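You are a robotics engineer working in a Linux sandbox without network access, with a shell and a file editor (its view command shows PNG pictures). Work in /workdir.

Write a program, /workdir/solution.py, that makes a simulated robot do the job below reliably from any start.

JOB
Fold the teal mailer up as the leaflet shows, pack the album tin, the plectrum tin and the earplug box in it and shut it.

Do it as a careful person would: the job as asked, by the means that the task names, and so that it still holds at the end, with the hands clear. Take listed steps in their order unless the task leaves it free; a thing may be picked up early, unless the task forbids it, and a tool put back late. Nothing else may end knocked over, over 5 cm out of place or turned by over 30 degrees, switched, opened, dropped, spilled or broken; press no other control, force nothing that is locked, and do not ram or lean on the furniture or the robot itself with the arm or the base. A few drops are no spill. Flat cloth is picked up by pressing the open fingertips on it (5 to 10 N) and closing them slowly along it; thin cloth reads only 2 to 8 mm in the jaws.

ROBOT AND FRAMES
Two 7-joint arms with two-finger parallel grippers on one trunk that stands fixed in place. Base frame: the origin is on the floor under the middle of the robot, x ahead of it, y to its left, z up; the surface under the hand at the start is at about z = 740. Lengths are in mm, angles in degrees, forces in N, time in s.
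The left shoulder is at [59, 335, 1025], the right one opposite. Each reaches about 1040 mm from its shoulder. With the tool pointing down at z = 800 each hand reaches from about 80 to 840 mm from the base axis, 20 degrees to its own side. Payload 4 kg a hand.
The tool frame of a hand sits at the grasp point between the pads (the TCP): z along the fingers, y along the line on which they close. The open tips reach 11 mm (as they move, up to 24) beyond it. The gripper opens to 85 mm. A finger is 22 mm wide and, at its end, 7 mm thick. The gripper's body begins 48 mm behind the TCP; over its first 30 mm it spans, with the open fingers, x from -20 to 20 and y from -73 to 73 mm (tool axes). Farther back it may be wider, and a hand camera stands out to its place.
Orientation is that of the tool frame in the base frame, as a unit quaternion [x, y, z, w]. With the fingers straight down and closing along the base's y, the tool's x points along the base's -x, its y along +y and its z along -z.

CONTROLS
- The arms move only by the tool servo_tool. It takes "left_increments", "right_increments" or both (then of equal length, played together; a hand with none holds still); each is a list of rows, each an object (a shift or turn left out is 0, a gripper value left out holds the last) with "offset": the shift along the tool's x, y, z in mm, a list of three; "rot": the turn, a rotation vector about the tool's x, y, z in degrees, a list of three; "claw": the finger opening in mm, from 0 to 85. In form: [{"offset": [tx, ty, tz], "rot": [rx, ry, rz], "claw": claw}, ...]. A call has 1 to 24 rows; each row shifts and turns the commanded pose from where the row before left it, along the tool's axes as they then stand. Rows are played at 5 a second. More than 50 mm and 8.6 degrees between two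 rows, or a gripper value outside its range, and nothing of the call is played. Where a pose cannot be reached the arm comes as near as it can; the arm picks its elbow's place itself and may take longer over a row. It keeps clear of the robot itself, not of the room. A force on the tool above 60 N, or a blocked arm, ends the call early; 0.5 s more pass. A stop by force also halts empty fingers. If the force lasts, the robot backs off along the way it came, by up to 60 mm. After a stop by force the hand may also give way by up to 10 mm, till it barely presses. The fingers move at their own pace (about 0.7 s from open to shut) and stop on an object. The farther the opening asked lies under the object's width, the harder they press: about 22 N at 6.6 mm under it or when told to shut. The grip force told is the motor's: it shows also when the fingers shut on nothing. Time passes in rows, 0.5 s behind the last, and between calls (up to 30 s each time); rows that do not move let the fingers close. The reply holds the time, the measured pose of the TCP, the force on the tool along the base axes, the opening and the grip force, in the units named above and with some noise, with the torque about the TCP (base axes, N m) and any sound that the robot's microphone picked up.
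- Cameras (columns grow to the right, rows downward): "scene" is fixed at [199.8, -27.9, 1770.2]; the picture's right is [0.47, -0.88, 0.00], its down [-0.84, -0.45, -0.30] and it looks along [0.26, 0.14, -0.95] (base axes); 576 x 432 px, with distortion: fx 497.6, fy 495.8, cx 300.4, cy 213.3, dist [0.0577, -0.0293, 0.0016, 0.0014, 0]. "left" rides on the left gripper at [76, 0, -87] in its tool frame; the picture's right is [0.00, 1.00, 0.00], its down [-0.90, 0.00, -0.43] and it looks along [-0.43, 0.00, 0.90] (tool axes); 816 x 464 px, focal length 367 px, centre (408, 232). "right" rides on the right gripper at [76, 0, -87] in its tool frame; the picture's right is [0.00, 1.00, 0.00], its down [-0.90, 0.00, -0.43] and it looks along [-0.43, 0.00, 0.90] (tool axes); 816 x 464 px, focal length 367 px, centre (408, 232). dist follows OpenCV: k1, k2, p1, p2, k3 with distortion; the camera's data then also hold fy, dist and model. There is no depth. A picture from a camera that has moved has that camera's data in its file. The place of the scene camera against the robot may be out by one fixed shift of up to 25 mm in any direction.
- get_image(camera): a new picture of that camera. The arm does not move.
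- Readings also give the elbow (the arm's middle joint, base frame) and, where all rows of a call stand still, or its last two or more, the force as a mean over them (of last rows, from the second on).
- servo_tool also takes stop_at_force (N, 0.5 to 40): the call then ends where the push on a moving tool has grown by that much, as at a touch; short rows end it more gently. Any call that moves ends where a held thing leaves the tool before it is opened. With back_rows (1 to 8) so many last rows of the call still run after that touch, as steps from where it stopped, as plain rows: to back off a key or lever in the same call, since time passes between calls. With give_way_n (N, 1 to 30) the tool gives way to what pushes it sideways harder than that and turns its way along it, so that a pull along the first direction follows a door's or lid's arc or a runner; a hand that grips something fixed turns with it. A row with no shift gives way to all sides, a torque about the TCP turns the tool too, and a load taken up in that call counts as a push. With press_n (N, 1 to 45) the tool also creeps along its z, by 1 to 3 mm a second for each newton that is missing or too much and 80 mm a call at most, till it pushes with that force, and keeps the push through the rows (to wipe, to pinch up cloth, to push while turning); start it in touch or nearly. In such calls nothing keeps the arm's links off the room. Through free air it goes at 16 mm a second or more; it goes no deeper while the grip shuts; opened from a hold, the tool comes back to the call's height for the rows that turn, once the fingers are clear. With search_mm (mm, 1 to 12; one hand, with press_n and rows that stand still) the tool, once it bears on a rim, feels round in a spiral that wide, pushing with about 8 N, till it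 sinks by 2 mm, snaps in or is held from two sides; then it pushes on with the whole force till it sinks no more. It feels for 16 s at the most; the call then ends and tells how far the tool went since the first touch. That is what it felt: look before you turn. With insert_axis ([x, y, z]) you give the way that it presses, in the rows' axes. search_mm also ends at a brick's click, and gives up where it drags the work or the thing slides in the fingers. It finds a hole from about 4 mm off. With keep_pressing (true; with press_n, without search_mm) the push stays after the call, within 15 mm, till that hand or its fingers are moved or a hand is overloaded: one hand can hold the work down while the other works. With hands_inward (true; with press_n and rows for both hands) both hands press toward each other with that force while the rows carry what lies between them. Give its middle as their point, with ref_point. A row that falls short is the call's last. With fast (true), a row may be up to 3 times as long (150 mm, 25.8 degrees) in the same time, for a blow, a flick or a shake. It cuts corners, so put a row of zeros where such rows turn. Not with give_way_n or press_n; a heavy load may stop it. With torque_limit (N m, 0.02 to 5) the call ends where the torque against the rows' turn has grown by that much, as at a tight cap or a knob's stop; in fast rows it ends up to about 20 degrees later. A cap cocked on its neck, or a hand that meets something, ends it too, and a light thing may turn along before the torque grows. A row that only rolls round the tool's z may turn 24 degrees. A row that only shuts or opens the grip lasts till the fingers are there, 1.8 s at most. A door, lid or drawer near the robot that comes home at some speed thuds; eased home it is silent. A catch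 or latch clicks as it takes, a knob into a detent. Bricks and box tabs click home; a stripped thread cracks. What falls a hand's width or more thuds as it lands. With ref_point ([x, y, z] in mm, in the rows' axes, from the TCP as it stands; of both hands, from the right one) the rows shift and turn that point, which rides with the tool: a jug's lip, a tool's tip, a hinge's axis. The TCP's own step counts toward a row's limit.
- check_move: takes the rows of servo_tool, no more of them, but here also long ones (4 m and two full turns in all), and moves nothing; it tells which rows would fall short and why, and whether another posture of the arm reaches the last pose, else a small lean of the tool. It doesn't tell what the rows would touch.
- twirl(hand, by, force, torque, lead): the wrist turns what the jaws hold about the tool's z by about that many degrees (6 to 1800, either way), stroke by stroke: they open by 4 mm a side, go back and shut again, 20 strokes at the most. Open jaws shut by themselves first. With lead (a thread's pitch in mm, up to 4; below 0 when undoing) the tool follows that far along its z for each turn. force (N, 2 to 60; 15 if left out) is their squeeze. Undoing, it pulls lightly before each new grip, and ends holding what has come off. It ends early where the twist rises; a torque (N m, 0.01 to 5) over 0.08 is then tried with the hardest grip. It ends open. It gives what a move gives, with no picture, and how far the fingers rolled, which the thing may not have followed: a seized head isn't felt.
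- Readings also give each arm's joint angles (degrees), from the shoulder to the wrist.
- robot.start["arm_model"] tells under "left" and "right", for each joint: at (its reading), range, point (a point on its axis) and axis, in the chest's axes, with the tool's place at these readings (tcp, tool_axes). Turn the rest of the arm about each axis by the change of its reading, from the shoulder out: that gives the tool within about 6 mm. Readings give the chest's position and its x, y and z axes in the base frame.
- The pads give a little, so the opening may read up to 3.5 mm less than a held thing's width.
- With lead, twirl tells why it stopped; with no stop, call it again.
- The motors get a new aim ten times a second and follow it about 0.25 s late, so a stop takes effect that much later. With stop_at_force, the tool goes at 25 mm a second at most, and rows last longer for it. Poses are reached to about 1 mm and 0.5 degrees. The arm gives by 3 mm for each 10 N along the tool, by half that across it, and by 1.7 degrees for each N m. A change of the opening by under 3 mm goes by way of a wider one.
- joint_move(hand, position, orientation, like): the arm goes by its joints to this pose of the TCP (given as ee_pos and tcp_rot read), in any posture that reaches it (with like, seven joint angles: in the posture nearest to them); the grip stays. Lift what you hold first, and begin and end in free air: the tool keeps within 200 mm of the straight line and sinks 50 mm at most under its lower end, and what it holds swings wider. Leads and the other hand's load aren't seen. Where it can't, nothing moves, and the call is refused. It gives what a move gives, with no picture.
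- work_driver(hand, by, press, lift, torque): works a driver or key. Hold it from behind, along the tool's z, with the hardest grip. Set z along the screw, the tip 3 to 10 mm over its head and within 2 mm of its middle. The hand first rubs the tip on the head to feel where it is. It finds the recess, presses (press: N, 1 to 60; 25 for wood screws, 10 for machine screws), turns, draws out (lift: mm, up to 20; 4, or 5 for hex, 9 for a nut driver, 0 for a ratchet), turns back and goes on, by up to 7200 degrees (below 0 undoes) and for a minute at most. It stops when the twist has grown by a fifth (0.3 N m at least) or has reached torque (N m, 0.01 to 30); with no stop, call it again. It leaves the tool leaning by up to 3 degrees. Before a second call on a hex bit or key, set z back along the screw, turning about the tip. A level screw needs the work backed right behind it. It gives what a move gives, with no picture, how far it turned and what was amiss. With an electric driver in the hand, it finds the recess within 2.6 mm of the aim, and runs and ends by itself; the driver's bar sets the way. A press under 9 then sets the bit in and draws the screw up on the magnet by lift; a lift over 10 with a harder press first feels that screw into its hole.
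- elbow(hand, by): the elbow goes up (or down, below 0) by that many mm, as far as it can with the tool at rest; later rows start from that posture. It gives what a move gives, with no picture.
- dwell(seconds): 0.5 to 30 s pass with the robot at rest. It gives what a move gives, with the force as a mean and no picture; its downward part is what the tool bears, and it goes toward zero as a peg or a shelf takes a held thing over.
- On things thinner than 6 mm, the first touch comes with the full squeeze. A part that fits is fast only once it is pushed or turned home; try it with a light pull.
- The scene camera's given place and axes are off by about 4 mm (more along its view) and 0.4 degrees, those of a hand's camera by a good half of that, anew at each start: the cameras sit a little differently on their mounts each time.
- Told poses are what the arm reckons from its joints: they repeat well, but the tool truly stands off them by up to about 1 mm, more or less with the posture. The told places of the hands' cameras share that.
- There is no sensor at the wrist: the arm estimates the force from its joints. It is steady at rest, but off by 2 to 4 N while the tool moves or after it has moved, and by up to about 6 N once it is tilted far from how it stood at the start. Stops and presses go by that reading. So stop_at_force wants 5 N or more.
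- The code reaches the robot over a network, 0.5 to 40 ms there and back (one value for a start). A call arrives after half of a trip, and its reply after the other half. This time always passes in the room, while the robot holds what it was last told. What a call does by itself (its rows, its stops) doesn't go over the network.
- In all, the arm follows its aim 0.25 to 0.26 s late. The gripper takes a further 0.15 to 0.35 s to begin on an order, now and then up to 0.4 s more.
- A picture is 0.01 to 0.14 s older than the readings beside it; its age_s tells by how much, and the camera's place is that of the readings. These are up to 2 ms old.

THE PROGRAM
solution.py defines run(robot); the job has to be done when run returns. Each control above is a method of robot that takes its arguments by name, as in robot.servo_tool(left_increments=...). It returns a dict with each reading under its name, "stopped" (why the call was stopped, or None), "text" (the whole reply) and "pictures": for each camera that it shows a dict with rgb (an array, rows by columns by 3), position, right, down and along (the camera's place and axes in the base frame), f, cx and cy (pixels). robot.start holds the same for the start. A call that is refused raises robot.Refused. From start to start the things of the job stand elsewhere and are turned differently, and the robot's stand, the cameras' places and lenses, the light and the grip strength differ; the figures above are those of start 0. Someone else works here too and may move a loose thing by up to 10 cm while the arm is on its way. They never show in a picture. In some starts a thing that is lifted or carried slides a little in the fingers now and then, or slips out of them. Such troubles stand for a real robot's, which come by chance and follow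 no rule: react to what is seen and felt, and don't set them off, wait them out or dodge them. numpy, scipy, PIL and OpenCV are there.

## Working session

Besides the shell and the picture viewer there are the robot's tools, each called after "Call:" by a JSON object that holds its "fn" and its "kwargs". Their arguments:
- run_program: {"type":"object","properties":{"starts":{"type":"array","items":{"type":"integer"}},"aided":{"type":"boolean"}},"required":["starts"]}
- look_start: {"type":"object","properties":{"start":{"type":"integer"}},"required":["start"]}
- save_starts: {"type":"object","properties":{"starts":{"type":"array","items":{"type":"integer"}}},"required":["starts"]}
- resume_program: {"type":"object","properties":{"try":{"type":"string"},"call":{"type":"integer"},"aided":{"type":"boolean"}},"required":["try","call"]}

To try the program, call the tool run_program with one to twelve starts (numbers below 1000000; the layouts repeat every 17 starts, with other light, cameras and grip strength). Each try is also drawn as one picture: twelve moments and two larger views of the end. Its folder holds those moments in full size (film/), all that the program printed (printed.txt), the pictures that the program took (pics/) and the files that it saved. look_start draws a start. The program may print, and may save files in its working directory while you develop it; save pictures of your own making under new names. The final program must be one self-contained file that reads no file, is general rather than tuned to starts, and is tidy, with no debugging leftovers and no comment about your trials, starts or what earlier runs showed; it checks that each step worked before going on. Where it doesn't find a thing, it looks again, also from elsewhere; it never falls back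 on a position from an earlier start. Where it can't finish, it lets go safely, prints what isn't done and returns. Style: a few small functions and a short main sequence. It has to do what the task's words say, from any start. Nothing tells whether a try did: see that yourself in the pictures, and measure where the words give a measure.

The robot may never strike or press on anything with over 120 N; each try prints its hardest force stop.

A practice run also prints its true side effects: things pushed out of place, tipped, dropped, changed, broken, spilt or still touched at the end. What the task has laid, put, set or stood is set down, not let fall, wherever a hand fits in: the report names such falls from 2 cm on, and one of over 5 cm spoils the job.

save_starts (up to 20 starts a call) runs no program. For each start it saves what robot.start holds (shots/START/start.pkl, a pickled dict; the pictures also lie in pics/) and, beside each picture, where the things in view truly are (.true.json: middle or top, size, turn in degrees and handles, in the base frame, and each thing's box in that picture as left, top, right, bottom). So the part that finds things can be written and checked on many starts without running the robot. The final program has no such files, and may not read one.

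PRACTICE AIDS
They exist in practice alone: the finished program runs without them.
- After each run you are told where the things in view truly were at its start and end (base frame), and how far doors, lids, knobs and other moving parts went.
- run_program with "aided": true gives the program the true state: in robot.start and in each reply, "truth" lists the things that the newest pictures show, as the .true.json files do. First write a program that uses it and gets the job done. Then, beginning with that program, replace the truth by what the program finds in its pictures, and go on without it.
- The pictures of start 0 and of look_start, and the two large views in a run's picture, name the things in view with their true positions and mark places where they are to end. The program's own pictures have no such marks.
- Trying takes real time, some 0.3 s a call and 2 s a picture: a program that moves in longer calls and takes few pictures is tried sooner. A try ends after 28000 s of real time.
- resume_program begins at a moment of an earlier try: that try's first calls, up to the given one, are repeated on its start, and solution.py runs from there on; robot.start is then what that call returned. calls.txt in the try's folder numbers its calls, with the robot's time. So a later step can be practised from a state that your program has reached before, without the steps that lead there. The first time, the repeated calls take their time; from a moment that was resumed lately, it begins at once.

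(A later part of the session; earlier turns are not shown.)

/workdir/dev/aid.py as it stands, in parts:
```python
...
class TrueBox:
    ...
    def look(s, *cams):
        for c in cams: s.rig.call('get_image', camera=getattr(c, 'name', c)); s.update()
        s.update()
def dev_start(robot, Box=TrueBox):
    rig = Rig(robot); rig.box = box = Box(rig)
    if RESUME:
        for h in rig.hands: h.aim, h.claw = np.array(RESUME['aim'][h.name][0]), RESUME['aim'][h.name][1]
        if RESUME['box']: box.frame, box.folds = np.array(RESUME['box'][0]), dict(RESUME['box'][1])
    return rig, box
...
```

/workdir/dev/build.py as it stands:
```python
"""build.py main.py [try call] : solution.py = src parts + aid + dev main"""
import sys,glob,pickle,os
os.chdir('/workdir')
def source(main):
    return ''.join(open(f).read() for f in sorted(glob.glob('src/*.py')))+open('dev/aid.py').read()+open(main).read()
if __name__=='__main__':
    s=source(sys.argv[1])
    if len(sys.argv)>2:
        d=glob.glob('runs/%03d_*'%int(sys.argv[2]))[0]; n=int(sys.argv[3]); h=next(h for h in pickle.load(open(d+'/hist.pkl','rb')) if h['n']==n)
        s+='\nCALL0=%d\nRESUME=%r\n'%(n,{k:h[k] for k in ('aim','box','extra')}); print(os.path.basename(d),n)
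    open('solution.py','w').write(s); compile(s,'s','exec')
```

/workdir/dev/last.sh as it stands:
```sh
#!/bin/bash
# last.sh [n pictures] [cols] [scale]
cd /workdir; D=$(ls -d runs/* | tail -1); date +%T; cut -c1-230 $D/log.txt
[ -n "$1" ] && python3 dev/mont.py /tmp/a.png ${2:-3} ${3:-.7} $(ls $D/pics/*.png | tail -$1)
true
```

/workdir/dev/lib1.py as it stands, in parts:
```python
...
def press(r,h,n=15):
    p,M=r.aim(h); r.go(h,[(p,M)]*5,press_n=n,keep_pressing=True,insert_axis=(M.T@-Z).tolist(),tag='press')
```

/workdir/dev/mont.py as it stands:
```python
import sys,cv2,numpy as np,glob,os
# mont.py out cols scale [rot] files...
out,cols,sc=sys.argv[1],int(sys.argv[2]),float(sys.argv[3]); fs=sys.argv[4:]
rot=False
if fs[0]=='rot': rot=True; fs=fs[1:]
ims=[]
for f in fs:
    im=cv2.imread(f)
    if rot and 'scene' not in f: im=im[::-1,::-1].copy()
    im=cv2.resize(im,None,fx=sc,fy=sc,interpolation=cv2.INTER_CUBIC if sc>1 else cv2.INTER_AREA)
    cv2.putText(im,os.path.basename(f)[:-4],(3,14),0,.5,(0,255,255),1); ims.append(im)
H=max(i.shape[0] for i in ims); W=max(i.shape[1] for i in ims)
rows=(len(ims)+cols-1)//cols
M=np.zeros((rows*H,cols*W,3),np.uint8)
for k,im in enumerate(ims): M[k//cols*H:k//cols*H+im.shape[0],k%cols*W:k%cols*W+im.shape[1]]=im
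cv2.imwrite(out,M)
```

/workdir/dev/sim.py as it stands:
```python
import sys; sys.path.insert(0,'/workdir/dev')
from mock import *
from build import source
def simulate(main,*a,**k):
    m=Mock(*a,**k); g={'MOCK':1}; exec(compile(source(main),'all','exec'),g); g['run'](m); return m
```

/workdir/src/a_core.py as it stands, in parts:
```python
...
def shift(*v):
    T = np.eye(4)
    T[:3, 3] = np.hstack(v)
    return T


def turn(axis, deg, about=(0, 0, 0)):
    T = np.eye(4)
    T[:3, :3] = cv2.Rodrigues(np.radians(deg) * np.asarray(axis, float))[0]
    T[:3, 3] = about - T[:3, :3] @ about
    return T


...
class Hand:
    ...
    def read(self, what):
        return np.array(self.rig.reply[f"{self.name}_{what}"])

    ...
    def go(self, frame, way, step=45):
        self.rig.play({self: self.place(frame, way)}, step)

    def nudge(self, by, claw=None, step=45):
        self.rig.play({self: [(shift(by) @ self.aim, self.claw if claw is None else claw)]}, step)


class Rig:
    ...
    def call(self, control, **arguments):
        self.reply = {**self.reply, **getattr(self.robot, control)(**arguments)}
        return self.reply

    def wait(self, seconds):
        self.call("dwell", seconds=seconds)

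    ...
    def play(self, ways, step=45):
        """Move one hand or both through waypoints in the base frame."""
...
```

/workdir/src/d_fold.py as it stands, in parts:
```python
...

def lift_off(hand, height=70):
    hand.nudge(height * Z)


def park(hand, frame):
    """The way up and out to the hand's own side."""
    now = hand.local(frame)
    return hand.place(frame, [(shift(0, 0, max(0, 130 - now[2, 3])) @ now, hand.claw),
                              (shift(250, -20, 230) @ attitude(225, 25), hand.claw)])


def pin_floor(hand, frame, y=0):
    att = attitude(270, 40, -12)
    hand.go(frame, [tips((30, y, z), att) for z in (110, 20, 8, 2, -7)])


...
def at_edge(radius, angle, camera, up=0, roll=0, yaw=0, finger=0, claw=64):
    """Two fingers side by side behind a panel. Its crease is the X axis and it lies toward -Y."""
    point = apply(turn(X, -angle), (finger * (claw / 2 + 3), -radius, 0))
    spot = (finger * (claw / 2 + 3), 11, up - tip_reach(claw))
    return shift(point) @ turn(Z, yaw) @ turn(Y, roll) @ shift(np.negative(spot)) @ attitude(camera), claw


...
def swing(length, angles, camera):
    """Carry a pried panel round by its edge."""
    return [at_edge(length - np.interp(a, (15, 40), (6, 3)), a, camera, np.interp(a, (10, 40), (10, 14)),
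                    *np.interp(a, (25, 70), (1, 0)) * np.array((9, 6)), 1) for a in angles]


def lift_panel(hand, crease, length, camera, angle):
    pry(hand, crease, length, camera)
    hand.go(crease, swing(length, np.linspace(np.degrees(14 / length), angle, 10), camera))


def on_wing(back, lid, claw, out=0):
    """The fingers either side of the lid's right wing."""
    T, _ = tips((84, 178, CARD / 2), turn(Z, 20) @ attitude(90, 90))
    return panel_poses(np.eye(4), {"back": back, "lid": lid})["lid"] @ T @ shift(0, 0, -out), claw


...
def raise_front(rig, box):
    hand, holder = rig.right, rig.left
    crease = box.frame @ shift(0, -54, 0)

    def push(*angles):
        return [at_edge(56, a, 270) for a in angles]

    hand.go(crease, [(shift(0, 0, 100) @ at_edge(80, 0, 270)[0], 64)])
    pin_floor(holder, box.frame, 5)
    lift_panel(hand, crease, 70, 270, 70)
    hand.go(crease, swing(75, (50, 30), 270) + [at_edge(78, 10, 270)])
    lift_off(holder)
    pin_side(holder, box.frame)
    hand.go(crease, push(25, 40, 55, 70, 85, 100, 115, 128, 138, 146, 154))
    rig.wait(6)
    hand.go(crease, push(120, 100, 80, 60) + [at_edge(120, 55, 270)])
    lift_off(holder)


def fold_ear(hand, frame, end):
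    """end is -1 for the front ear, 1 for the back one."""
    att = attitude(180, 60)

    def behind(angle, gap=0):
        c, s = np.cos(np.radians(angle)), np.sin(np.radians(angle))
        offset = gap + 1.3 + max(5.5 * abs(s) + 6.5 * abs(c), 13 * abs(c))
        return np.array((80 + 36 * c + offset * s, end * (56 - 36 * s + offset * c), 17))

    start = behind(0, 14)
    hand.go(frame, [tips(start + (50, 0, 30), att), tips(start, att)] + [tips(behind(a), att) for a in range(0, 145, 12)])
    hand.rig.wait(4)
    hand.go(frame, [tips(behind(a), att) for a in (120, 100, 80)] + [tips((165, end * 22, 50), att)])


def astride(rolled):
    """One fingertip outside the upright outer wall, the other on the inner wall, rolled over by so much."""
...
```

View /tmp/a.png

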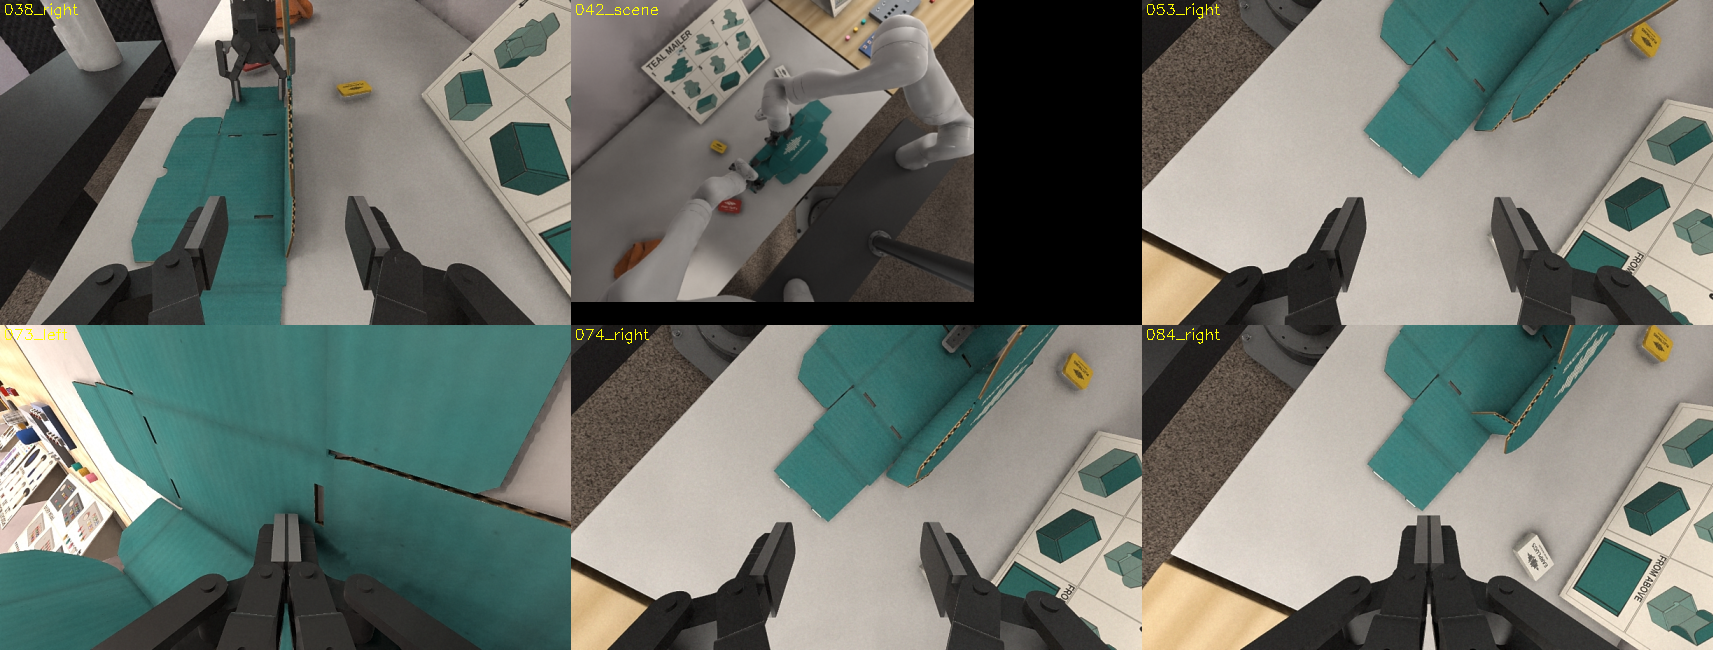

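```bash
cd /workdir; cat > dev/m2.py <<'E'
def main(robot):
    rig, box = dev_start(robot); R, L = rig.right, rig.left
    F = box.frame
    rig.call('get_image', camera='scene')
    for b, l in ((140,-25),(142,-50),(150,-58),(156,-64),(162,-70)):
        R.go(F, [on_wing(b, l, 0)])
    rig.wait(6)
    R.go(F, [on_wing(b, np.interp(b,(88,162),(-30,-70)), 0) for b in np.linspace(150, 88, 9)])
    R.go(F, [on_wing(88, -30, 60)]*3+[on_wing(88, -30, 60, 90)])
    L.nudge(0*Z, 85); lift_off(L)
    rig.play({h: park(h, box.frame) for h in rig.hands})
    box.look(R, 'scene')
    raise_front(rig, box)
    rig.play({R: park(R, box.frame)})
    box.look('scene')
    pin_floor(L, box.frame, 0)
    box.look(L, R, 'scene')
    for end in (-1, 1): fold_ear(R, box.frame, end)
    rig.play({R: park(R, box.frame)})
    box.look(R, 'scene')
E
python3 - <<'E'
s=open('/workdir/src/d_fold.py').read()
s=s.replace("""def lift_off(hand, height=70):
    hand.nudge(height * Z)""","""def lift_off(hand, height=70):
    claw = 85 if hand.claw else 0
    hand.rig.play({hand: [(hand.aim, claw), (shift(0, 0, height) @ hand.aim, claw)]})""")
s=s.replace("""    def push(*angles):
        return [at_edge(56, a, 270) for a in angles]""","""    def push(*angles, claw=64):
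        return [at_edge(56, a, 270, claw=claw) for a in angles]""")
s=s.replace("push(120, 100, 80, 60) + [at_edge(120, 55, 270)]","push(158, 120, 100, 80, 60, claw=78) + [at_edge(120, 55, 270, claw=78)]").replace("146, 154))","146, 158))")
s=s.replace("start = behind(0, 14)","start = behind(0, 22)")
open('/workdir/src/d_fold.py','w').write(s)
E
sed -i 's/L.nudge(0\*Z, 85); //' dev/m2.py; python3 dev/build.py dev/m2.py 15 24
```

```text
015_start1 24
```

Call:
{"fn": "resume_program", "kwargs": {"try": "015_start1", "call": 24, "aided": true}}

```text
start 1: the program ran to its end; ended at 143 s after 40 calls; force stops 0; side effects: order box is still touched; picture: runs/021_start1/film.png
truly, at the start (base frame, mm): teal mailer middle [429.0, -82.0, 741.0], turned -85.0 degrees; album tin middle [444.0, 276.0, 748.0], turned -146.0 degrees; teal mailer inside top [433.0, -81.0, 743.0], turned -85.0 degrees; plectrum tin middle [640.0, 145.0, 748.0], turned -165.0 degrees; earplug box middle [663.0, -289.0, 748.0], turned 156.0 degrees; teal mailer left inner wall middle [413.0, 114.0, 741.0], turned to 0.0 degrees (shut 90.0, open 0.0); teal mailer left wall top middle [416.0, 76.0, 741.0], turned to 0.0 degrees (shut 90.0, open 0.0); teal mailer left back ear middle [508.0, 29.0, 741.0], turned to 0.0 degrees (shut 90.0, open 0.0); teal mailer left outer wall middle [419.0, 37.0, 741.0], turned to -0.0 degrees (shut 90.0, open 0.0); teal mailer left lid wing middle [597.0, 31.0, 741.0], turned to 0.0 degrees (shut 90.0, open 0.0); teal mailer right back ear middle [526.0, -178.0, 741.0], turned to 0.0 degrees (shut 90.0, open 0.0); teal mailer right wall top middle [443.0, -239.0, 741.0], turned to 0.0 degrees (shut 90.0, open 0.0); teal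 mailer right outer wall middle [440.0, -200.0, 741.0], turned to -0.0 degrees (shut 90.0, open 0.0); teal mailer right inner wall middle [446.0, -277.0, 741.0], turned to 0.0 degrees (shut 90.0, open 0.0); teal mailer right lid wing middle [614.0, -164.0, 741.0], turned to 0.0 degrees (shut 90.0, open 0.0); teal mailer back wall middle [519.0, -74.0, 741.0], turned to -0.0 degrees (shut 90.0, open 0.0)
truly, at the end (base frame, mm): teal mailer middle [464.0, -49.0, 741.0], turned -87.0 degrees; teal mailer inside top [468.0, -49.0, 743.0], turned -87.0 degrees; plectrum tin middle [640.0, 145.0, 748.0], turned -165.0 degrees; earplug box middle [669.0, -266.0, 748.0], turned 162.0 degrees; teal mailer front wall middle [405.0, -53.0, 776.0], turned to 81.4 degrees (shut 90.0, open 0.0); teal mailer back wall middle [522.0, -46.0, 777.0], turned to 84.0 degrees (shut 90.0, open 0.0); teal mailer left outer wall middle [457.0, 69.0, 742.0], turned to 0.1 degrees (shut 90.0, open 0.0); teal mailer left front ear middle [395.0, 50.0, 775.0], turned to -10.7 degrees (shut 90.0, open 0.0); teal mailer left back ear middle [530.0, 54.0, 774.0], turned to -34.9 degrees (shut 90.0, open 0.0); teal mailer right front ear middle [433.0, -135.0, 779.0], turned to 80.0 degrees (shut 90.0, open 0.0); teal mailer right back ear middle [503.0, -133.0, 778.0], turned to 76.4 degrees (shut 90.0, open 0.0); teal mailer lid middle [558.0, -44.0, 853.0], turned to -32.7 degrees (shut 90.0, open 0.0); teal mailer left lid wing middle [552.0, 54.0, 853.0], turned to 0.0 degrees (shut 90.0, open 0.0); teal mailer left inner wall middle [453.0, 146.0, 742.0], turned to 0.5 degrees (shut 90.0, open 0.0); teal mailer right outer wall middle [471.0, -168.0, 742.0], turned to 0.1 degrees (shut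 90.0, open 0.0); teal mailer right lid wing middle [564.0, -142.0, 853.0], turned to -0.7 degrees (shut 90.0, open 0.0)
truly, parts that move: teal mailer left inner wall turns from 90 (shut) to 0 (open) degrees: 0 at the start, 0 to 0.9 on the way, 0.5 at the end; teal mailer left wall top turns from 90 (shut) to 0 (open) degrees: 0 at the start, -0.8 to 0 on the way, -0.5 at the end; teal mailer left back ear turns from 90 (shut) to 0 (open) degrees: 0 at the start, -68.4 to 0 on the way, -34.9 at the end; teal mailer left outer wall turns from 90 (shut) to 0 (open) degrees: -0 at the start, -1.1 to 0.2 on the way, 0.1 at the end; teal mailer left lid wing turns from 90 (shut) to 0 (open) degrees: 0 at the start, 0 to 0 on the way, 0 at the end; teal mailer right back ear turns from 90 (shut) to 0 (open) degrees: 0 at the start, -68.4 to 133.6 on the way, 76.4 at the end; teal mailer right wall top turns from 90 (shut) to 0 (open) degrees: 0 at the start, -0.1 to 0.1 on the way, 0 at the end; teal mailer right outer wall turns from 90 (shut) to 0 (open) degrees: -0 at the start, -0 to 0.6 on the way, 0.1 at the end
```

```bash
cd /workdir; dev/last.sh 3 | cut -c1-170
```

```text
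15:22:16
25 57s main BOX [452.6 -49.5 -90.9 0.0] Lbe=-10 Rbe=-10 lid=7
26 58s main R [84.7 -24.1 98.7] e [1.4 -1.7 3.7] w 3.1 F [-0.3 -3.4 13.3] Lbe=-8 Rbe=-8 lid=-22
27 60s main R [84.6 -4.5 102.4] e [1.4 -1.3 4.3] w 3.1 F [0.6 -0.9 14.9] lid=-47
28 60s main R [84.9 -7.7 99.4] e [1.7 1.0 9.5] w 3.1 F [1.1 0.8 26.4] Lbe=-11 Rbe=-11 lid=-49
29 61s main R [85.1 -10.3 96.4] e [1.9 1.6 13.0] w 3.1 F [2.2 2.2 34.6] Lbe=-18 Rbe=-18 lid=-52
30 62s main R [84.7 -12.5 93.0] e [1.6 2.1 16.3] w 3.1 F [3.4 1.6 42.9] Lbe=-26 Rbe=-26 lid=-54
31 68s main Rbe=-68 Lbe=-68 lid=-67
32 71s main R [84.3 84.0 119.7] e [1.4 -1.3 2.3] w 2.8 F [0.3 -1.7 10.2] Rbe=-35 Lbe=-35 lid=-32 back=90
33 74s main R [171.5 102.6 145.1] e [-1.0 -0.5 0.1] w 60.5 F [-0.5 -3.4 6.8]
34 77s lift_off L [-176.4 4.7 71.7] e [0.3 0.1 0.2] w 85.0 F [0.3 1.5 -1.1]
35 79s main L [-245.7 -21.1 220.1] e [0.4 0.0 -0.2] w 85.0 F [1.6 -0.5 -0.2] R [240.3 -18.9 212.8] e [-1.3 -0.4 -0.3] w 60.5 F [-2.2 -0.7 4.1]
38 82s raise_front R [-0.7 -145.0 100.0] e [-0.8 -0.1 -0.1] w 64.4 F [0.0 -1.1 2.7]
39 86s pin_floor L [-29.7 5.7 6.2] e [0.5 0.7 13.1] w 0.0 F [-4.7 -5.0 26.7]
40 88s pry R [-2.2 -139.3 0.6] e [-0.3 -5.6 0.6] w 64.4 F [0.7 -8.9 6.8] BOX [453.8 -50.2 -90.8 0.0] back=88
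41 89s pry R [-0.4 -138.2 7.0] e [1.6 -4.9 -0.6] w 64.4 F [1.0 -8.8 0.4] BOX [455.7 -50.9 -90.2 0.0] front=8
42 92s lift_panel R [-3.1 -94.7 50.5] e [0.1 -3.0 1.4] w 64.4 F [0.5 -4.4 5.4] BOX [456.7 -51.1 -89.8 0.0] front=67
43 93s raise_front R [-4.1 -146.4 14.2] e [0.2 -0.9 0.5] w 64.4 F [0.4 1.1 3.7] front=30
44 94s lift_off L [-30.0 2.7 62.7] e [0.8 -0.2 -0.2] w 0.0 F [0.6 0.9 -2.4] BOX [455.7 -50.4 -89.6 0.0]
45 99s pin_side L [-174.7 1.7 7.1] e [1.4 0.9 10.0] w 71.8 F [0.7 -1.3 24.0]
46 102s raise_front R [-4.8 -24.0 32.0] e [-3.3 -2.0 10.6] w 65.5 F [-1.4 -9.1 23.9] BOX [462.1 -50.0 -88.1 0.0] front=144 back=86 Lfe=-11 Rfe=-11
47 108s raise_front front=149 Lfe=-28 Rfe=-28
48 110s raise_front R [-6.7 -143.6 99.3] e [0.5 -0.8 0.7] w 78.8 F [0.6 2.2 2.2] Lfe=-11 front=87 Rfe=-11
49 113s lift_off L [-176.5 -0.5 72.1] e [1.3 0.2 0.6] w 85.0 F [-0.8 2.8 -0.3]
50 115s main R [242.6 -41.4 219.2] e [0.2 -0.6 1.1] w 78.8 F [0.4 -2.3 4.0]
52 119s pin_floor L [-28.9 1.2 6.3] e [1.0 1.0 13.1] w 0.0 F [-5.1 -2.5 26.8]
56 124s fold_ear R [57.2 -26.1 17.5] e [-0.2 -0.6 0.5] w 0.0 F [0.1 -0.8 6.4] Rfe=140 front=85
58 131s fold_ear R [163.2 -22.9 49.3] e [-1.3 -0.4 -0.7] w 0.0 F [-3.5 -1.2 3.3] front=81 Rfe=80
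59 135s fold_ear R [58.8 21.2 17.1] e [-0.6 -0.6 0.1] w 0.0 F [-0.4 -1.0 6.8] BOX [464.0 -49.1 -86.8 0.0] Rbe=134
61 141s fold_ear R [166.3 16.3 50.3] e [-0.2 -0.0 0.4] w 0.0 F [-1.4 -1.9 4.5] back=84 Rbe=76
62 143s main R [239.1 -27.9 207.8] e [-1.1 -0.2 -0.5] w 0.0 F [1.0 -1.3 4.2]
```

```bash
cd /workdir
cat > dev/m2.py <<'E'
def main(robot):
    rig, box = dev_start(robot); R, L = rig.right, rig.left
    crease = box.frame @ turn(Z, 90) @ shift(0, -83.3, 0)
    lift_panel(R, crease, 148.7, 90, 92)
    R.go(crease, swing(149, (80, 65, 50), 90) + swing(200, (40,), 90))
    T, w = astride(40)
    R.go(box.frame, [(shift(110, 0, 0) @ T, w)])
    box.look(L)
    R.go(box.frame, [(T, w)], step=20)
    for a in ((55,70), (85,100), (115,130), (145,160), (170,), (180,)):
        R.go(box.frame, [astride(b) for b in a], step=10)
    R.go(box.frame, [(astride(180)[0], 0)]*3)
    box.look(R, L)
    R.go(box.frame, [(astride(180)[0], 40)]*3)
    R.nudge(120*Z)
    box.look(R)
E
python3 dev/build.py dev/m2.py 21 64
```

```text
021_start1 64
```

Call:
{"fn": "resume_program", "kwargs": {"try": "021_start1", "call": 64, "aided": true}}

```text
start 1: the program ran to its end; ended at 170 s after 19 calls; force stops 0; side effects: order box is still touched; picture: runs/022_start1/film.png
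truly, at the start (base frame, mm): teal mailer middle [429.0, -82.0, 741.0], turned -85.0 degrees; album tin middle [444.0, 276.0, 748.0], turned -146.0 degrees; teal mailer inside top [433.0, -81.0, 743.0], turned -85.0 degrees; plectrum tin middle [640.0, 145.0, 748.0], turned -165.0 degrees; earplug box middle [663.0, -289.0, 748.0], turned 156.0 degrees; teal mailer left inner wall middle [413.0, 114.0, 741.0], turned to 0.0 degrees (shut 90.0, open 0.0); teal mailer left wall top middle [416.0, 76.0, 741.0], turned to 0.0 degrees (shut 90.0, open 0.0); teal mailer left back ear middle [508.0, 29.0, 741.0], turned to 0.0 degrees (shut 90.0, open 0.0); teal mailer left outer wall middle [419.0, 37.0, 741.0], turned to -0.0 degrees (shut 90.0, open 0.0); teal mailer left lid wing middle [597.0, 31.0, 741.0], turned to 0.0 degrees (shut 90.0, open 0.0); teal mailer right back ear middle [526.0, -178.0, 741.0], turned to 0.0 degrees (shut 90.0, open 0.0); teal mailer right wall top middle [443.0, -239.0, 741.0], turned to 0.0 degrees (shut 90.0, open 0.0); teal mailer right outer wall middle [440.0, -200.0, 741.0], turned to -0.0 degrees (shut 90.0, open 0.0); teal mailer right inner wall middle [446.0, -277.0, 741.0], turned to 0.0 degrees (shut 90.0, open 0.0); teal mailer right lid wing middle [614.0, -164.0, 741.0], turned to 0.0 degrees (shut 90.0, open 0.0); teal mailer back wall middle [519.0, -74.0, 741.0], turned to -0.0 degrees (shut 90.0, open 0.0)
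truly, at the end (base frame, mm): teal mailer middle [468.0, -51.0, 741.0], turned -89.0 degrees; teal mailer inside top [472.0, -51.0, 743.0], turned -89.0 degrees; plectrum tin middle [640.0, 145.0, 748.0], turned -165.0 degrees; earplug box middle [669.0, -266.0, 748.0], turned 162.0 degrees; teal mailer front wall middle [402.0, -52.0, 774.0], turned to 69.6 degrees (shut 90.0, open 0.0); teal mailer left outer wall middle [466.0, 68.0, 742.0], turned to 0.1 degrees (shut 90.0, open 0.0); teal mailer back wall middle [531.0, -50.0, 776.0], turned to 75.2 degrees (shut 90.0, open 0.0); teal mailer left front ear middle [396.0, 51.0, 772.0], turned to -10.7 degrees (shut 90.0, open 0.0); teal mailer left back ear middle [538.0, 52.0, 772.0], turned to -22.9 degrees (shut 90.0, open 0.0); teal mailer right inner wall middle [471.0, -186.0, 837.0], turned to -69.0 degrees (shut 90.0, open 0.0); teal mailer left wall top middle [465.0, 107.0, 742.0], turned to -0.5 degrees (shut 90.0, open 0.0); teal mailer right wall top middle [470.0, -171.0, 804.0], turned to 72.1 degrees (shut 90.0, open 0.0); teal mailer right back ear middle [509.0, -131.0, 781.0], turned to 89.3 degrees (shut 90.0, open 0.0); teal mailer right front ear middle [426.0, -136.0, 782.0], turned to 80.4 degrees (shut 90.0, open 0.0); teal mailer right lid wing middle [581.0, -147.0, 845.0], turned to -0.7 degrees (shut 90.0, open 0.0); teal mailer lid middle [579.0, -49.0, 846.0], turned to -32.7 degrees (shut 90.0, open 0.0)
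truly, parts that move: teal mailer left inner wall turns from 90 (shut) to 0 (open) degrees: 0 at the start, 0 to 0.9 on the way, 0.5 at the end; teal mailer left wall top turns from 90 (shut) to 0 (open) degrees: 0 at the start, -0.8 to 0 on the way, -0.5 at the end; teal mailer left back ear turns from 90 (shut) to 0 (open) degrees: 0 at the start, -68.4 to 0 on the way, -22.9 at the end; teal mailer left outer wall turns from 90 (shut) to 0 (open) degrees: -0 at the start, -1.1 to 0.2 on the way, 0.1 at the end; teal mailer left lid wing turns from 90 (shut) to 0 (open) degrees: 0 at the start, 0 to 0 on the way, 0 at the end; teal mailer right back ear turns from 90 (shut) to 0 (open) degrees: 0 at the start, -68.4 to 152.2 on the way, 89.3 at the end; teal mailer right wall top turns from 90 (shut) to 0 (open) degrees: 0 at the start, -20 to 133.8 on the way, 72.1 at the end; teal mailer right outer wall turns from 90 (shut) to 0 (open) degrees: -0 at the start, -0 to 104 on the way, 57.3 at the end
```

```bash
cd /workdir; dev/last.sh 3 | cut -c1-170
```

```text
15:29:44
65 147s pry R [247.5 -2.9 0.7] e [6.7 -1.0 0.7] w 64.4 F [13.9 -0.9 6.2] BOX [464.2 -49.2 -86.7 0.0] front=81 back=84 Lfe=-11 Lbe=-35 Rfe=80 Rbe=76
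66 148s pry R [246.8 -0.8 6.7] e [8.1 -0.6 -0.9] w 64.4 F [14.3 -1.2 4.5] Rinner=5 Rtop=4
67 151s lift_panel R [89.1 -1.5 131.8] e [-0.2 -1.0 0.1] w 64.4 F [0.2 -0.7 3.3] Rinner=10 Rtop=18 back=80 Rwall=81 Rfe=87
68 153s main R [247.2 -0.7 116.9] e [-0.3 -0.3 0.4] w 64.4 F [0.7 0.6 2.7] Rinner=3 Rfe=80 Rtop=9 lid=-33
69 156s main R [185.4 -11.4 72.9] e [-0.2 -0.8 0.0] w 49.3 F [-1.2 -1.1 7.0] Rwall=36
71 158s main R [79.6 -9.8 75.8] e [3.9 0.2 2.9] w 49.7 F [6.1 -5.0 14.3] Rinner=-44 Rtop=-20 Rwall=96 Rfe=129 front=78 Rbe=136
72 160s main R [79.1 -9.1 68.8] e [5.4 0.4 4.6] w 44.8 F [10.1 -4.2 14.7] Rinner=-59 Rtop=-7 Rwall=100 Rfe=136 front=74 back=78 Rbe=151
73 161s main R [78.0 -9.9 63.8] e [4.9 -0.3 7.3] w 37.4 F [10.5 -6.6 22.3] BOX [464.7 -49.5 -87.0 1.0] Rinner=-82 Rtop=15 Rwall=102 front=71 back=76
74 162s main R [72.7 -9.8 59.9] e [-0.1 0.5 12.1] w 31.5 F [3.7 -6.2 32.3] BOX [466.8 -50.3 -87.9 0.0] Rinner=-140 Rtop=84 Rfe=134 front=68 back=74 Lbe=-27
75 164s main R [69.6 -9.2 62.8] e [-5.0 1.0 19.6] w 21.7 F [0.8 -5.3 42.1] Rtop=106 Rwall=104 front=65 back=72 Lbe=-25
76 165s main R [67.3 -9.1 63.7] e [-9.0 1.4 22.0] w 15.7 F [-4.3 -5.2 47.0] BOX [467.9 -50.9 -88.7 0.0] Rtop=116 Rfe=130 front=64 Lbe=-23
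77 167s main R [67.7 -9.0 64.2] e [-10.7 1.5 23.9] w 13.6 F [-6.2 -3.7 48.8] Rtop=133 Rwall=100 Rfe=118 Rbe=144 back=74
78 168s main R [68.7 -8.9 64.4] e [-9.6 1.7 24.1] w 12.2 F [-4.6 -3.9 48.3] Rfe=115 Rbe=140
81 169s main R [71.9 -7.9 66.3] e [-7.9 1.6 24.1] w 39.9 F [-1.4 -4.4 49.8] Rtop=124 Rwall=103 Rfe=123 Rbe=151
82 170s main R [79.8 -9.7 162.2] e [-0.4 -0.1 0.1] w 39.9 F [1.1 0.8 2.5] front=70 Rinner=-69 Rtop=72 Rbe=89 Rfe=80 Rwall=57
```

```bash
cd /workdir; cat > dev/m2.py <<'E'
def main(robot):
    rig, box = dev_start(robot); R, L = rig.right, rig.left
    if 'MOCK' in globals(): pin_floor(L, box.frame)
    crease = box.frame @ turn(Z, 90) @ shift(0, -83.3, 0)
    lift_panel(R, crease, 148.7, 90, 88)
    ridge = crease @ shift(0, 0, 76)
    for a in (105,120,135,150,165,180,190): R.go(ridge, [at_edge(58, a, 90)])
    rig.wait(2)
    R.go(ridge, [at_edge(58, a, 90, claw=70) for a in (190, 160, 130, 100)] + [at_edge(100, 70, 90, claw=70), at_edge(170, 35, 90, claw=70)])
    T, w = astride(60)
    R.go(box.frame, [(shift(130, 0, -10) @ T, w)])
    box.look(R, 'scene')
    R.go(box.frame, [(shift(60, 0, -8) @ T, w), (T, w)], step=20)
    for a in ((70,), (85,100), (115,130), (145,160), (170,), (180,)):
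        R.go(box.frame, [astride(b) for b in a], step=10)
    R.go(box.frame, [(astride(180)[0], 0)]*3)
    box.look(R, L)
    R.go(box.frame, [(astride(180)[0], 40)]*3)
    R.nudge(120*Z)
    box.look(R)
E
cat > /tmp/t2.py <<'E'
import sys; sys.path.insert(0,'/workdir/dev')
from sim import *
m=simulate('dev/m2.py',460,-50,-90,{'front':82,'back':85,'lid':-30,'right front ear':79,'right back ear':78})
E
sed -i "s/s+=B('pad'+k,(0,-4.45,25.45),(11,3.25,18.75),'rgba=\".6 .6 .6 1\"')/s+=B('pad'+k,(0,-4.45,25.45),(11,3.25,18.75),'friction=\"1.0\" rgba=\".6 .6 .6 1\"')/" dev/mock.py
python3 /tmp/t2.py | cut -c1-200; python3 dev/build.py dev/m2.py 21 64
```

```text
1 3s pin_floor L [-31.6 0.3 7.2] e [-1.6 0.6 13.9] w -4.4 BOX [460.1 -50.0 -90.1 0.0] front=82 back=82 lid=-32 Rfe=79 Rbe=78
2 8s pry R [246.3 -0.2 0.6] e [5.7 0.2 0.7] w 64.0
3 9s pry R [245.4 1.2 7.9] e [6.3 2.0 0.3] w 64.3 BOX [461.2 -49.3 -90.0 0.1] Rtop=5 Rinner=5
4 12s lift_panel R [100.2 -3.2 131.6] e [-0.0 0.0 -0.0] w 64.0 Rinner=3
5 12s main R [80.1 -3.0 132.0] e [-0.0 0.0 -0.0] w 64.0 BOX [462.1 -49.2 -89.3 0.1]
6 13s main R [66.1 -2.8 126.2] e [-0.0 0.0 0.0] w 64.0
7 14s main R [54.0 -2.7 117.0] e [-0.0 0.0 0.0] w 64.0
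8 14s main R [44.8 -2.6 105.0] e [-0.0 0.0 0.0] w 64.0
9 15s main R [39.0 -2.6 91.0] e [-0.0 0.0 0.0] w 64.0
10 16s main R [37.0 -2.6 76.0] e [-0.0 0.0 0.0] w 64.0
11 17s main R [37.9 -2.6 65.9] e [0.0 -0.0 0.0] w 64.0
13 21s main R [234.3 -3.7 173.5] e [0.0 -0.0 -0.0] w 70.0
14 24s main R [204.7 -13.2 56.4] e [0.0 0.0 0.0] w 47.3 {!lim right j7 167}
17 26s main R [74.1 -9.9 66.4] e [0.1 0.1 0.0] w 47.3 BOX [463.0 -49.2 -90.0 0.1] Rfe=85
18 27s main R [73.8 -9.9 64.2] e [0.1 0.1 0.0] w 44.1
19 28s main R [73.5 -9.9 56.2] e [0.1 0.1 0.0] w 36.6
20 29s main R [74.1 -9.9 47.3] e [0.1 0.1 0.0] w 29.0
21 30s main R [76.5 -10.0 42.9] e [0.1 0.0 -0.0] w 18.4
22 31s main R [78.2 -10.0 41.6] e [0.1 0.0 0.0] w 14.3
23 32s main R [80.4 -9.9 40.3] e [0.1 0.1 0.0] w 9.9
24 33s main R [79.8 -10.0 40.6] e [-0.4 0.1 0.1] w 2.4 Rfe=90
27 34s main R [80.1 -10.0 42.2] e [0.0 -0.0 0.0] w 40.0 Rfe=79
28 35s main R [80.1 -10.0 162.2] e [-0.0 -0.0 -0.0] w 40.0
021_start1 64
```

Call:
{"fn": "resume_program", "kwargs": {"try": "021_start1", "call": 64, "aided": true}}

```text
start 1: the program ran to its end; ended at 181 s after 28 calls; force stops 0; side effects: order box is still touched; picture: runs/023_start1/film.png
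truly, at the start (base frame, mm): teal mailer middle [429.0, -82.0, 741.0], turned -85.0 degrees; album tin middle [444.0, 276.0, 748.0], turned -146.0 degrees; teal mailer inside top [433.0, -81.0, 743.0], turned -85.0 degrees; plectrum tin middle [640.0, 145.0, 748.0], turned -165.0 degrees; earplug box middle [663.0, -289.0, 748.0], turned 156.0 degrees; teal mailer left inner wall middle [413.0, 114.0, 741.0], turned to 0.0 degrees (shut 90.0, open 0.0); teal mailer left wall top middle [416.0, 76.0, 741.0], turned to 0.0 degrees (shut 90.0, open 0.0); teal mailer left back ear middle [508.0, 29.0, 741.0], turned to 0.0 degrees (shut 90.0, open 0.0); teal mailer left outer wall middle [419.0, 37.0, 741.0], turned to -0.0 degrees (shut 90.0, open 0.0); teal mailer left lid wing middle [597.0, 31.0, 741.0], turned to 0.0 degrees (shut 90.0, open 0.0); teal mailer right back ear middle [526.0, -178.0, 741.0], turned to 0.0 degrees (shut 90.0, open 0.0); teal mailer right wall top middle [443.0, -239.0, 741.0], turned to 0.0 degrees (shut 90.0, open 0.0); teal mailer right outer wall middle [440.0, -200.0, 741.0], turned to -0.0 degrees (shut 90.0, open 0.0); teal mailer right inner wall middle [446.0, -277.0, 741.0], turned to 0.0 degrees (shut 90.0, open 0.0); teal mailer right lid wing middle [614.0, -164.0, 741.0], turned to 0.0 degrees (shut 90.0, open 0.0); teal mailer back wall middle [519.0, -74.0, 741.0], turned to -0.0 degrees (shut 90.0, open 0.0)
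truly, at the end (base frame, mm): teal mailer middle [465.0, -50.0, 741.0], turned -87.0 degrees; teal mailer inside top [469.0, -50.0, 743.0], turned -87.0 degrees; plectrum tin middle [640.0, 145.0, 748.0], turned -165.0 degrees; earplug box middle [669.0, -266.0, 748.0], turned 162.0 degrees; teal mailer front wall middle [405.0, -53.0, 776.0], turned to 80.4 degrees (shut 90.0, open 0.0); teal mailer back wall middle [524.0, -46.0, 777.0], turned to 80.5 degrees (shut 90.0, open 0.0); teal mailer left outer wall middle [458.0, 69.0, 742.0], turned to 0.1 degrees (shut 90.0, open 0.0); teal mailer left front ear middle [395.0, 50.0, 774.0], turned to -10.7 degrees (shut 90.0, open 0.0); teal mailer left back ear middle [532.0, 54.0, 773.0], turned to -34.7 degrees (shut 90.0, open 0.0); teal mailer right inner wall middle [470.0, -147.0, 820.0], turned to 63.4 degrees (shut 90.0, open 0.0); teal mailer left wall top middle [456.0, 108.0, 742.0], turned to -0.5 degrees (shut 90.0, open 0.0); teal mailer right front ear middle [433.0, -136.0, 779.0], turned to 80.0 degrees (shut 90.0, open 0.0); teal mailer right wall top middle [472.0, -178.0, 800.0], turned to 37.3 degrees (shut 90.0, open 0.0); teal mailer right back ear middle [506.0, -132.0, 779.0], turned to 78.8 degrees (shut 90.0, open 0.0); teal mailer right lid wing middle [571.0, -142.0, 850.0], turned to -0.6 degrees (shut 90.0, open 0.0); teal mailer lid middle [566.0, -44.0, 850.0], turned to -32.7 degrees (shut 90.0, open 0.0)
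truly, parts that move: teal mailer left inner wall turns from 90 (shut) to 0 (open) degrees: 0 at the start, 0 to 0.5 on the way, 0.5 at the end; teal mailer left wall top turns from 90 (shut) to 0 (open) degrees: 0 at the start, -0.5 to 0 on the way, -0.5 at the end; teal mailer left back ear turns from 90 (shut) to 0 (open) degrees: 0 at the start, -34.9 to 0 on the way, -34.7 at the end; teal mailer left outer wall turns from 90 (shut) to 0 (open) degrees: -0 at the start, -0 to 0.1 on the way, 0.1 at the end; teal mailer left lid wing turns from 90 (shut) to 0 (open) degrees: 0 at the start, 0 to 0 on the way, 0 at the end; teal mailer right back ear turns from 90 (shut) to 0 (open) degrees: 0 at the start, 0 to 90.3 on the way, 78.8 at the end; teal mailer right wall top turns from 90 (shut) to 0 (open) degrees: 0 at the start, 0 to 71.2 on the way, 37.3 at the end; teal mailer right outer wall turns from 90 (shut) to 0 (open) degrees: -0 at the start, -0 to 90.4 on the way, 88.6 at the end
```

```bash
cd /workdir; dev/last.sh 3 | cut -c1-170
```

```text
15:34:25
65 147s pry R [247.6 -2.3 0.8] e [6.8 -0.7 0.8] w 64.4 F [14.1 -0.7 6.0] BOX [464.2 -49.3 -86.7 0.0] front=81 back=84 Lfe=-11 Lbe=-35 Rfe=80 Rbe=76 lid=-33
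66 148s pry R [246.5 -0.7 7.0] e [7.9 -0.5 -0.6] w 64.4 F [14.3 -0.9 4.1] Rinner=5 Rtop=4
67 151s lift_panel R [99.0 -1.1 131.6] e [-0.3 -0.8 -0.1] w 64.4 F [0.2 -0.7 3.1] Rinner=10 Rtop=19 back=80 Rwall=76 Rfe=86 Rbe=86
68 152s main R [79.4 -0.7 131.6] e [0.1 -0.5 -0.6] w 64.4 F [1.8 1.0 4.0] Rinner=8 Rtop=17 Rwall=86 Rfe=88 Rbe=88
69 153s main R [65.1 -1.2 126.0] e [-0.1 -0.9 -0.4] w 64.4 F [1.9 1.4 5.1] Rinner=10 Rtop=21 Rwall=90
70 154s main R [53.0 -0.9 117.2] e [-0.2 -0.5 0.1] w 64.4 F [3.9 -2.1 4.5] Rinner=15 Rtop=30 Rfe=90 Rbe=90
71 154s main R [43.6 -0.7 104.5] e [-0.4 -0.4 -0.6] w 64.4 F [1.8 0.6 4.2] Rtop=45
72 155s main R [37.5 -1.1 91.1] e [-0.6 -0.6 -0.0] w 64.4 F [0.4 -0.0 4.8] Rinner=18 Rtop=57
73 156s main R [35.4 -0.7 77.1] e [-0.7 -0.3 1.0] w 64.4 F [-0.3 0.1 5.6] Rinner=31 Rtop=59
74 156s main R [36.6 -0.7 66.4] e [-0.4 -0.3 0.3] w 64.4 F [0.2 1.8 6.7] Rinner=48 Rtop=62
76 162s main R [232.4 -0.4 173.4] e [-0.8 -0.2 -0.2] w 70.3 F [-0.4 0.1 1.8] Rfe=80 Rbe=78 Rinner=24 Rwall=49
77 166s main R [203.4 -10.7 55.9] e [-0.1 -0.2 -0.5] w 47.6 F [-1.2 0.2 5.7] Rtop=33
80 168s main R [73.8 -11.3 65.9] e [-0.1 -1.4 -0.5] w 47.6 F [-1.2 0.2 6.3] Rtop=39 Rwall=89 Rfe=89 Rinner=28 Rbe=89 front=79
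81 170s main R [73.4 -10.9 63.8] e [0.1 -1.1 -0.1] w 42.0 F [-1.4 0.1 3.5] Rtop=46 Rinner=32
82 171s main R [72.3 -11.1 57.7] e [-0.7 -1.1 1.5] w 36.4 F [-0.6 -2.3 9.1] Rtop=58 Rwall=90 Rinner=48
83 172s main R [72.7 -11.4 48.5] e [-1.0 -1.6 1.1] w 29.7 F [-1.3 -0.0 8.7] Rinner=82
84 173s main R [76.4 -11.3 42.3] e [0.1 -1.5 -0.5] w 18.5 F [-1.5 1.5 6.0] Rtop=71 Rinner=93
85 175s main R [78.6 -11.2 41.1] e [0.6 -1.4 -0.5] w 13.6 F [1.7 -0.9 4.9] Rtop=65 Rinner=107
86 176s main R [79.8 -11.2 40.1] e [-0.2 -1.2 -0.2] w 10.1 F [2.2 -1.7 3.9] Rinner=114
87 177s main R [80.3 -11.1 40.1] e [0.3 -1.1 -0.2] w 9.1 F [2.4 -2.3 4.8] Rtop=63 Rinner=116
90 180s main R [79.9 -11.2 41.2] e [-0.2 -1.3 -0.9] w 39.9 F [-2.5 -2.0 1.8] Rtop=55 Rinner=97 Rwall=89
91 181s main R [79.3 -10.9 162.0] e [-0.8 -0.9 -0.1] w 39.9 F [0.3 0.8 2.1] Rinner=63 Rfe=80 Rtop=37 Rbe=79
```

```bash
cd /workdir; cat > dev/m3.py <<'E'
def main(robot):
    rig, box = dev_start(robot); R, L = rig.right, rig.left
    for d in (5,4,3,3,2,2): R.nudge(-d*Z)
    box.look(L)
    R.nudge(17*Z, 0)
    R.nudge(0*Z, 40); rig.wait(1)
    R.nudge(120*Z)
    box.look(R)
E
python3 dev/build.py dev/m3.py 23 89; python3 dev/mont.py /tmp/b.png 2 1 $(ls runs/023_start1/pics/*.png | tail -3 | head -2)
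```

```text
023_start1 89
```

Call:
{"fn": "resume_program", "kwargs": {"try": "023_start1", "call": 89, "aided": true}}

```text
start 1: the program ran to its end; ended at 187 s after 12 calls; force stops 0; side effects: order box is still touched; picture: runs/024_start1/film.png
truly, at the start (base frame, mm): teal mailer middle [429.0, -82.0, 741.0], turned -85.0 degrees; album tin middle [444.0, 276.0, 748.0], turned -146.0 degrees; teal mailer inside top [433.0, -81.0, 743.0], turned -85.0 degrees; plectrum tin middle [640.0, 145.0, 748.0], turned -165.0 degrees; earplug box middle [663.0, -289.0, 748.0], turned 156.0 degrees; teal mailer left inner wall middle [413.0, 114.0, 741.0], turned to 0.0 degrees (shut 90.0, open 0.0); teal mailer left wall top middle [416.0, 76.0, 741.0], turned to 0.0 degrees (shut 90.0, open 0.0); teal mailer left back ear middle [508.0, 29.0, 741.0], turned to 0.0 degrees (shut 90.0, open 0.0); teal mailer left outer wall middle [419.0, 37.0, 741.0], turned to -0.0 degrees (shut 90.0, open 0.0); teal mailer left lid wing middle [597.0, 31.0, 741.0], turned to 0.0 degrees (shut 90.0, open 0.0); teal mailer right back ear middle [526.0, -178.0, 741.0], turned to 0.0 degrees (shut 90.0, open 0.0); teal mailer right wall top middle [443.0, -239.0, 741.0], turned to 0.0 degrees (shut 90.0, open 0.0); teal mailer right outer wall middle [440.0, -200.0, 741.0], turned to -0.0 degrees (shut 90.0, open 0.0); teal mailer right inner wall middle [446.0, -277.0, 741.0], turned to 0.0 degrees (shut 90.0, open 0.0); teal mailer right lid wing middle [614.0, -164.0, 741.0], turned to 0.0 degrees (shut 90.0, open 0.0); teal mailer back wall middle [519.0, -74.0, 741.0], turned to -0.0 degrees (shut 90.0, open 0.0)
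truly, at the end (base frame, mm): teal mailer middle [465.0, -50.0, 741.0], turned -87.0 degrees; teal mailer inside top [469.0, -50.0, 743.0], turned -87.0 degrees; plectrum tin middle [640.0, 145.0, 748.0], turned -165.0 degrees; earplug box middle [669.0, -266.0, 748.0], turned 162.0 degrees; teal mailer front wall middle [405.0, -53.0, 776.0], turned to 80.7 degrees (shut 90.0, open 0.0); teal mailer back wall middle [524.0, -46.0, 777.0], turned to 80.7 degrees (shut 90.0, open 0.0); teal mailer left outer wall middle [458.0, 69.0, 742.0], turned to 0.1 degrees (shut 90.0, open 0.0); teal mailer left front ear middle [395.0, 50.0, 774.0], turned to -10.7 degrees (shut 90.0, open 0.0); teal mailer left back ear middle [532.0, 54.0, 773.0], turned to -34.7 degrees (shut 90.0, open 0.0); teal mailer right inner wall middle [470.0, -145.0, 817.0], turned to 69.3 degrees (shut 90.0, open 0.0); teal mailer left wall top middle [456.0, 108.0, 742.0], turned to -0.5 degrees (shut 90.0, open 0.0); teal mailer right wall top middle [472.0, -178.0, 800.0], turned to 37.0 degrees (shut 90.0, open 0.0); teal mailer right front ear middle [433.0, -136.0, 779.0], turned to 80.0 degrees (shut 90.0, open 0.0); teal mailer right lid wing middle [571.0, -142.0, 850.0], turned to -0.6 degrees (shut 90.0, open 0.0); teal mailer right back ear middle [506.0, -132.0, 779.0], turned to 79.2 degrees (shut 90.0, open 0.0); teal mailer lid middle [565.0, -44.0, 851.0], turned to -32.7 degrees (shut 90.0, open 0.0)
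truly, parts that move: teal mailer left inner wall turns from 90 (shut) to 0 (open) degrees: 0 at the start, 0 to 0.5 on the way, 0.5 at the end; teal mailer left wall top turns from 90 (shut) to 0 (open) degrees: 0 at the start, -0.5 to 0 on the way, -0.5 at the end; teal mailer left back ear turns from 90 (shut) to 0 (open) degrees: 0 at the start, -34.9 to 0 on the way, -34.7 at the end; teal mailer left outer wall turns from 90 (shut) to 0 (open) degrees: -0 at the start, -0 to 0.1 on the way, 0.1 at the end; teal mailer left lid wing turns from 90 (shut) to 0 (open) degrees: 0 at the start, 0 to 0 on the way, 0 at the end; teal mailer right back ear turns from 90 (shut) to 0 (open) degrees: 0 at the start, 0 to 90.3 on the way, 79.2 at the end; teal mailer right wall top turns from 90 (shut) to 0 (open) degrees: 0 at the start, 0 to 71.2 on the way, 37 at the end; teal mailer right outer wall turns from 90 (shut) to 0 (open) degrees: -0 at the start, -0 to 90.4 on the way, 88.6 at the end
```

```bash
cd /workdir; dev/last.sh 2 2 1 | cut -c1-170
```

```text
15:37:13
90 178s main R [80.3 -11.0 40.2] e [0.2 -1.0 4.9] w 9.1 F [4.7 -3.2 15.8] BOX [464.6 -49.9 -86.8 0.0] Rtop=63 Rinner=116 Rwall=90 Rfe=90 Rbe=90 front=80 back=80 Lfe=-11 L
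91 179s main R [80.2 -11.0 40.2] e [0.1 -1.0 8.9] w 9.1 F [5.6 -5.3 23.4]
92 179s main R [80.3 -10.9 40.2] e [0.1 -1.0 11.9] w 9.1 F [6.9 -6.4 30.5]
93 180s main R [80.2 -10.9 40.2] e [0.0 -1.0 14.9] w 9.1 F [8.0 -7.8 37.0]
94 181s main R [80.2 -10.7 39.8] e [0.0 -0.9 16.5] w 9.1 F [8.3 -7.9 40.9]
95 182s main R [80.2 -10.9 38.8] e [0.1 -0.8 17.5] w 9.1 F [7.4 -6.7 42.1]
97 182s main R [80.2 -11.0 38.8] e [0.2 -0.8 0.5] w 9.1 F [2.0 0.3 7.0]
98 184s main R [79.9 -12.0 40.9] e [-0.0 -1.8 0.8] w 39.9 F [-1.6 -1.1 2.5] Rtop=54 Rinner=98 Rwall=89
100 187s main R [79.5 -11.5 159.0] e [-0.3 -1.1 -1.1] w 39.9 F [0.7 -1.6 2.9] Rinner=69 Rtop=37 Rfe=80 Rbe=79
```

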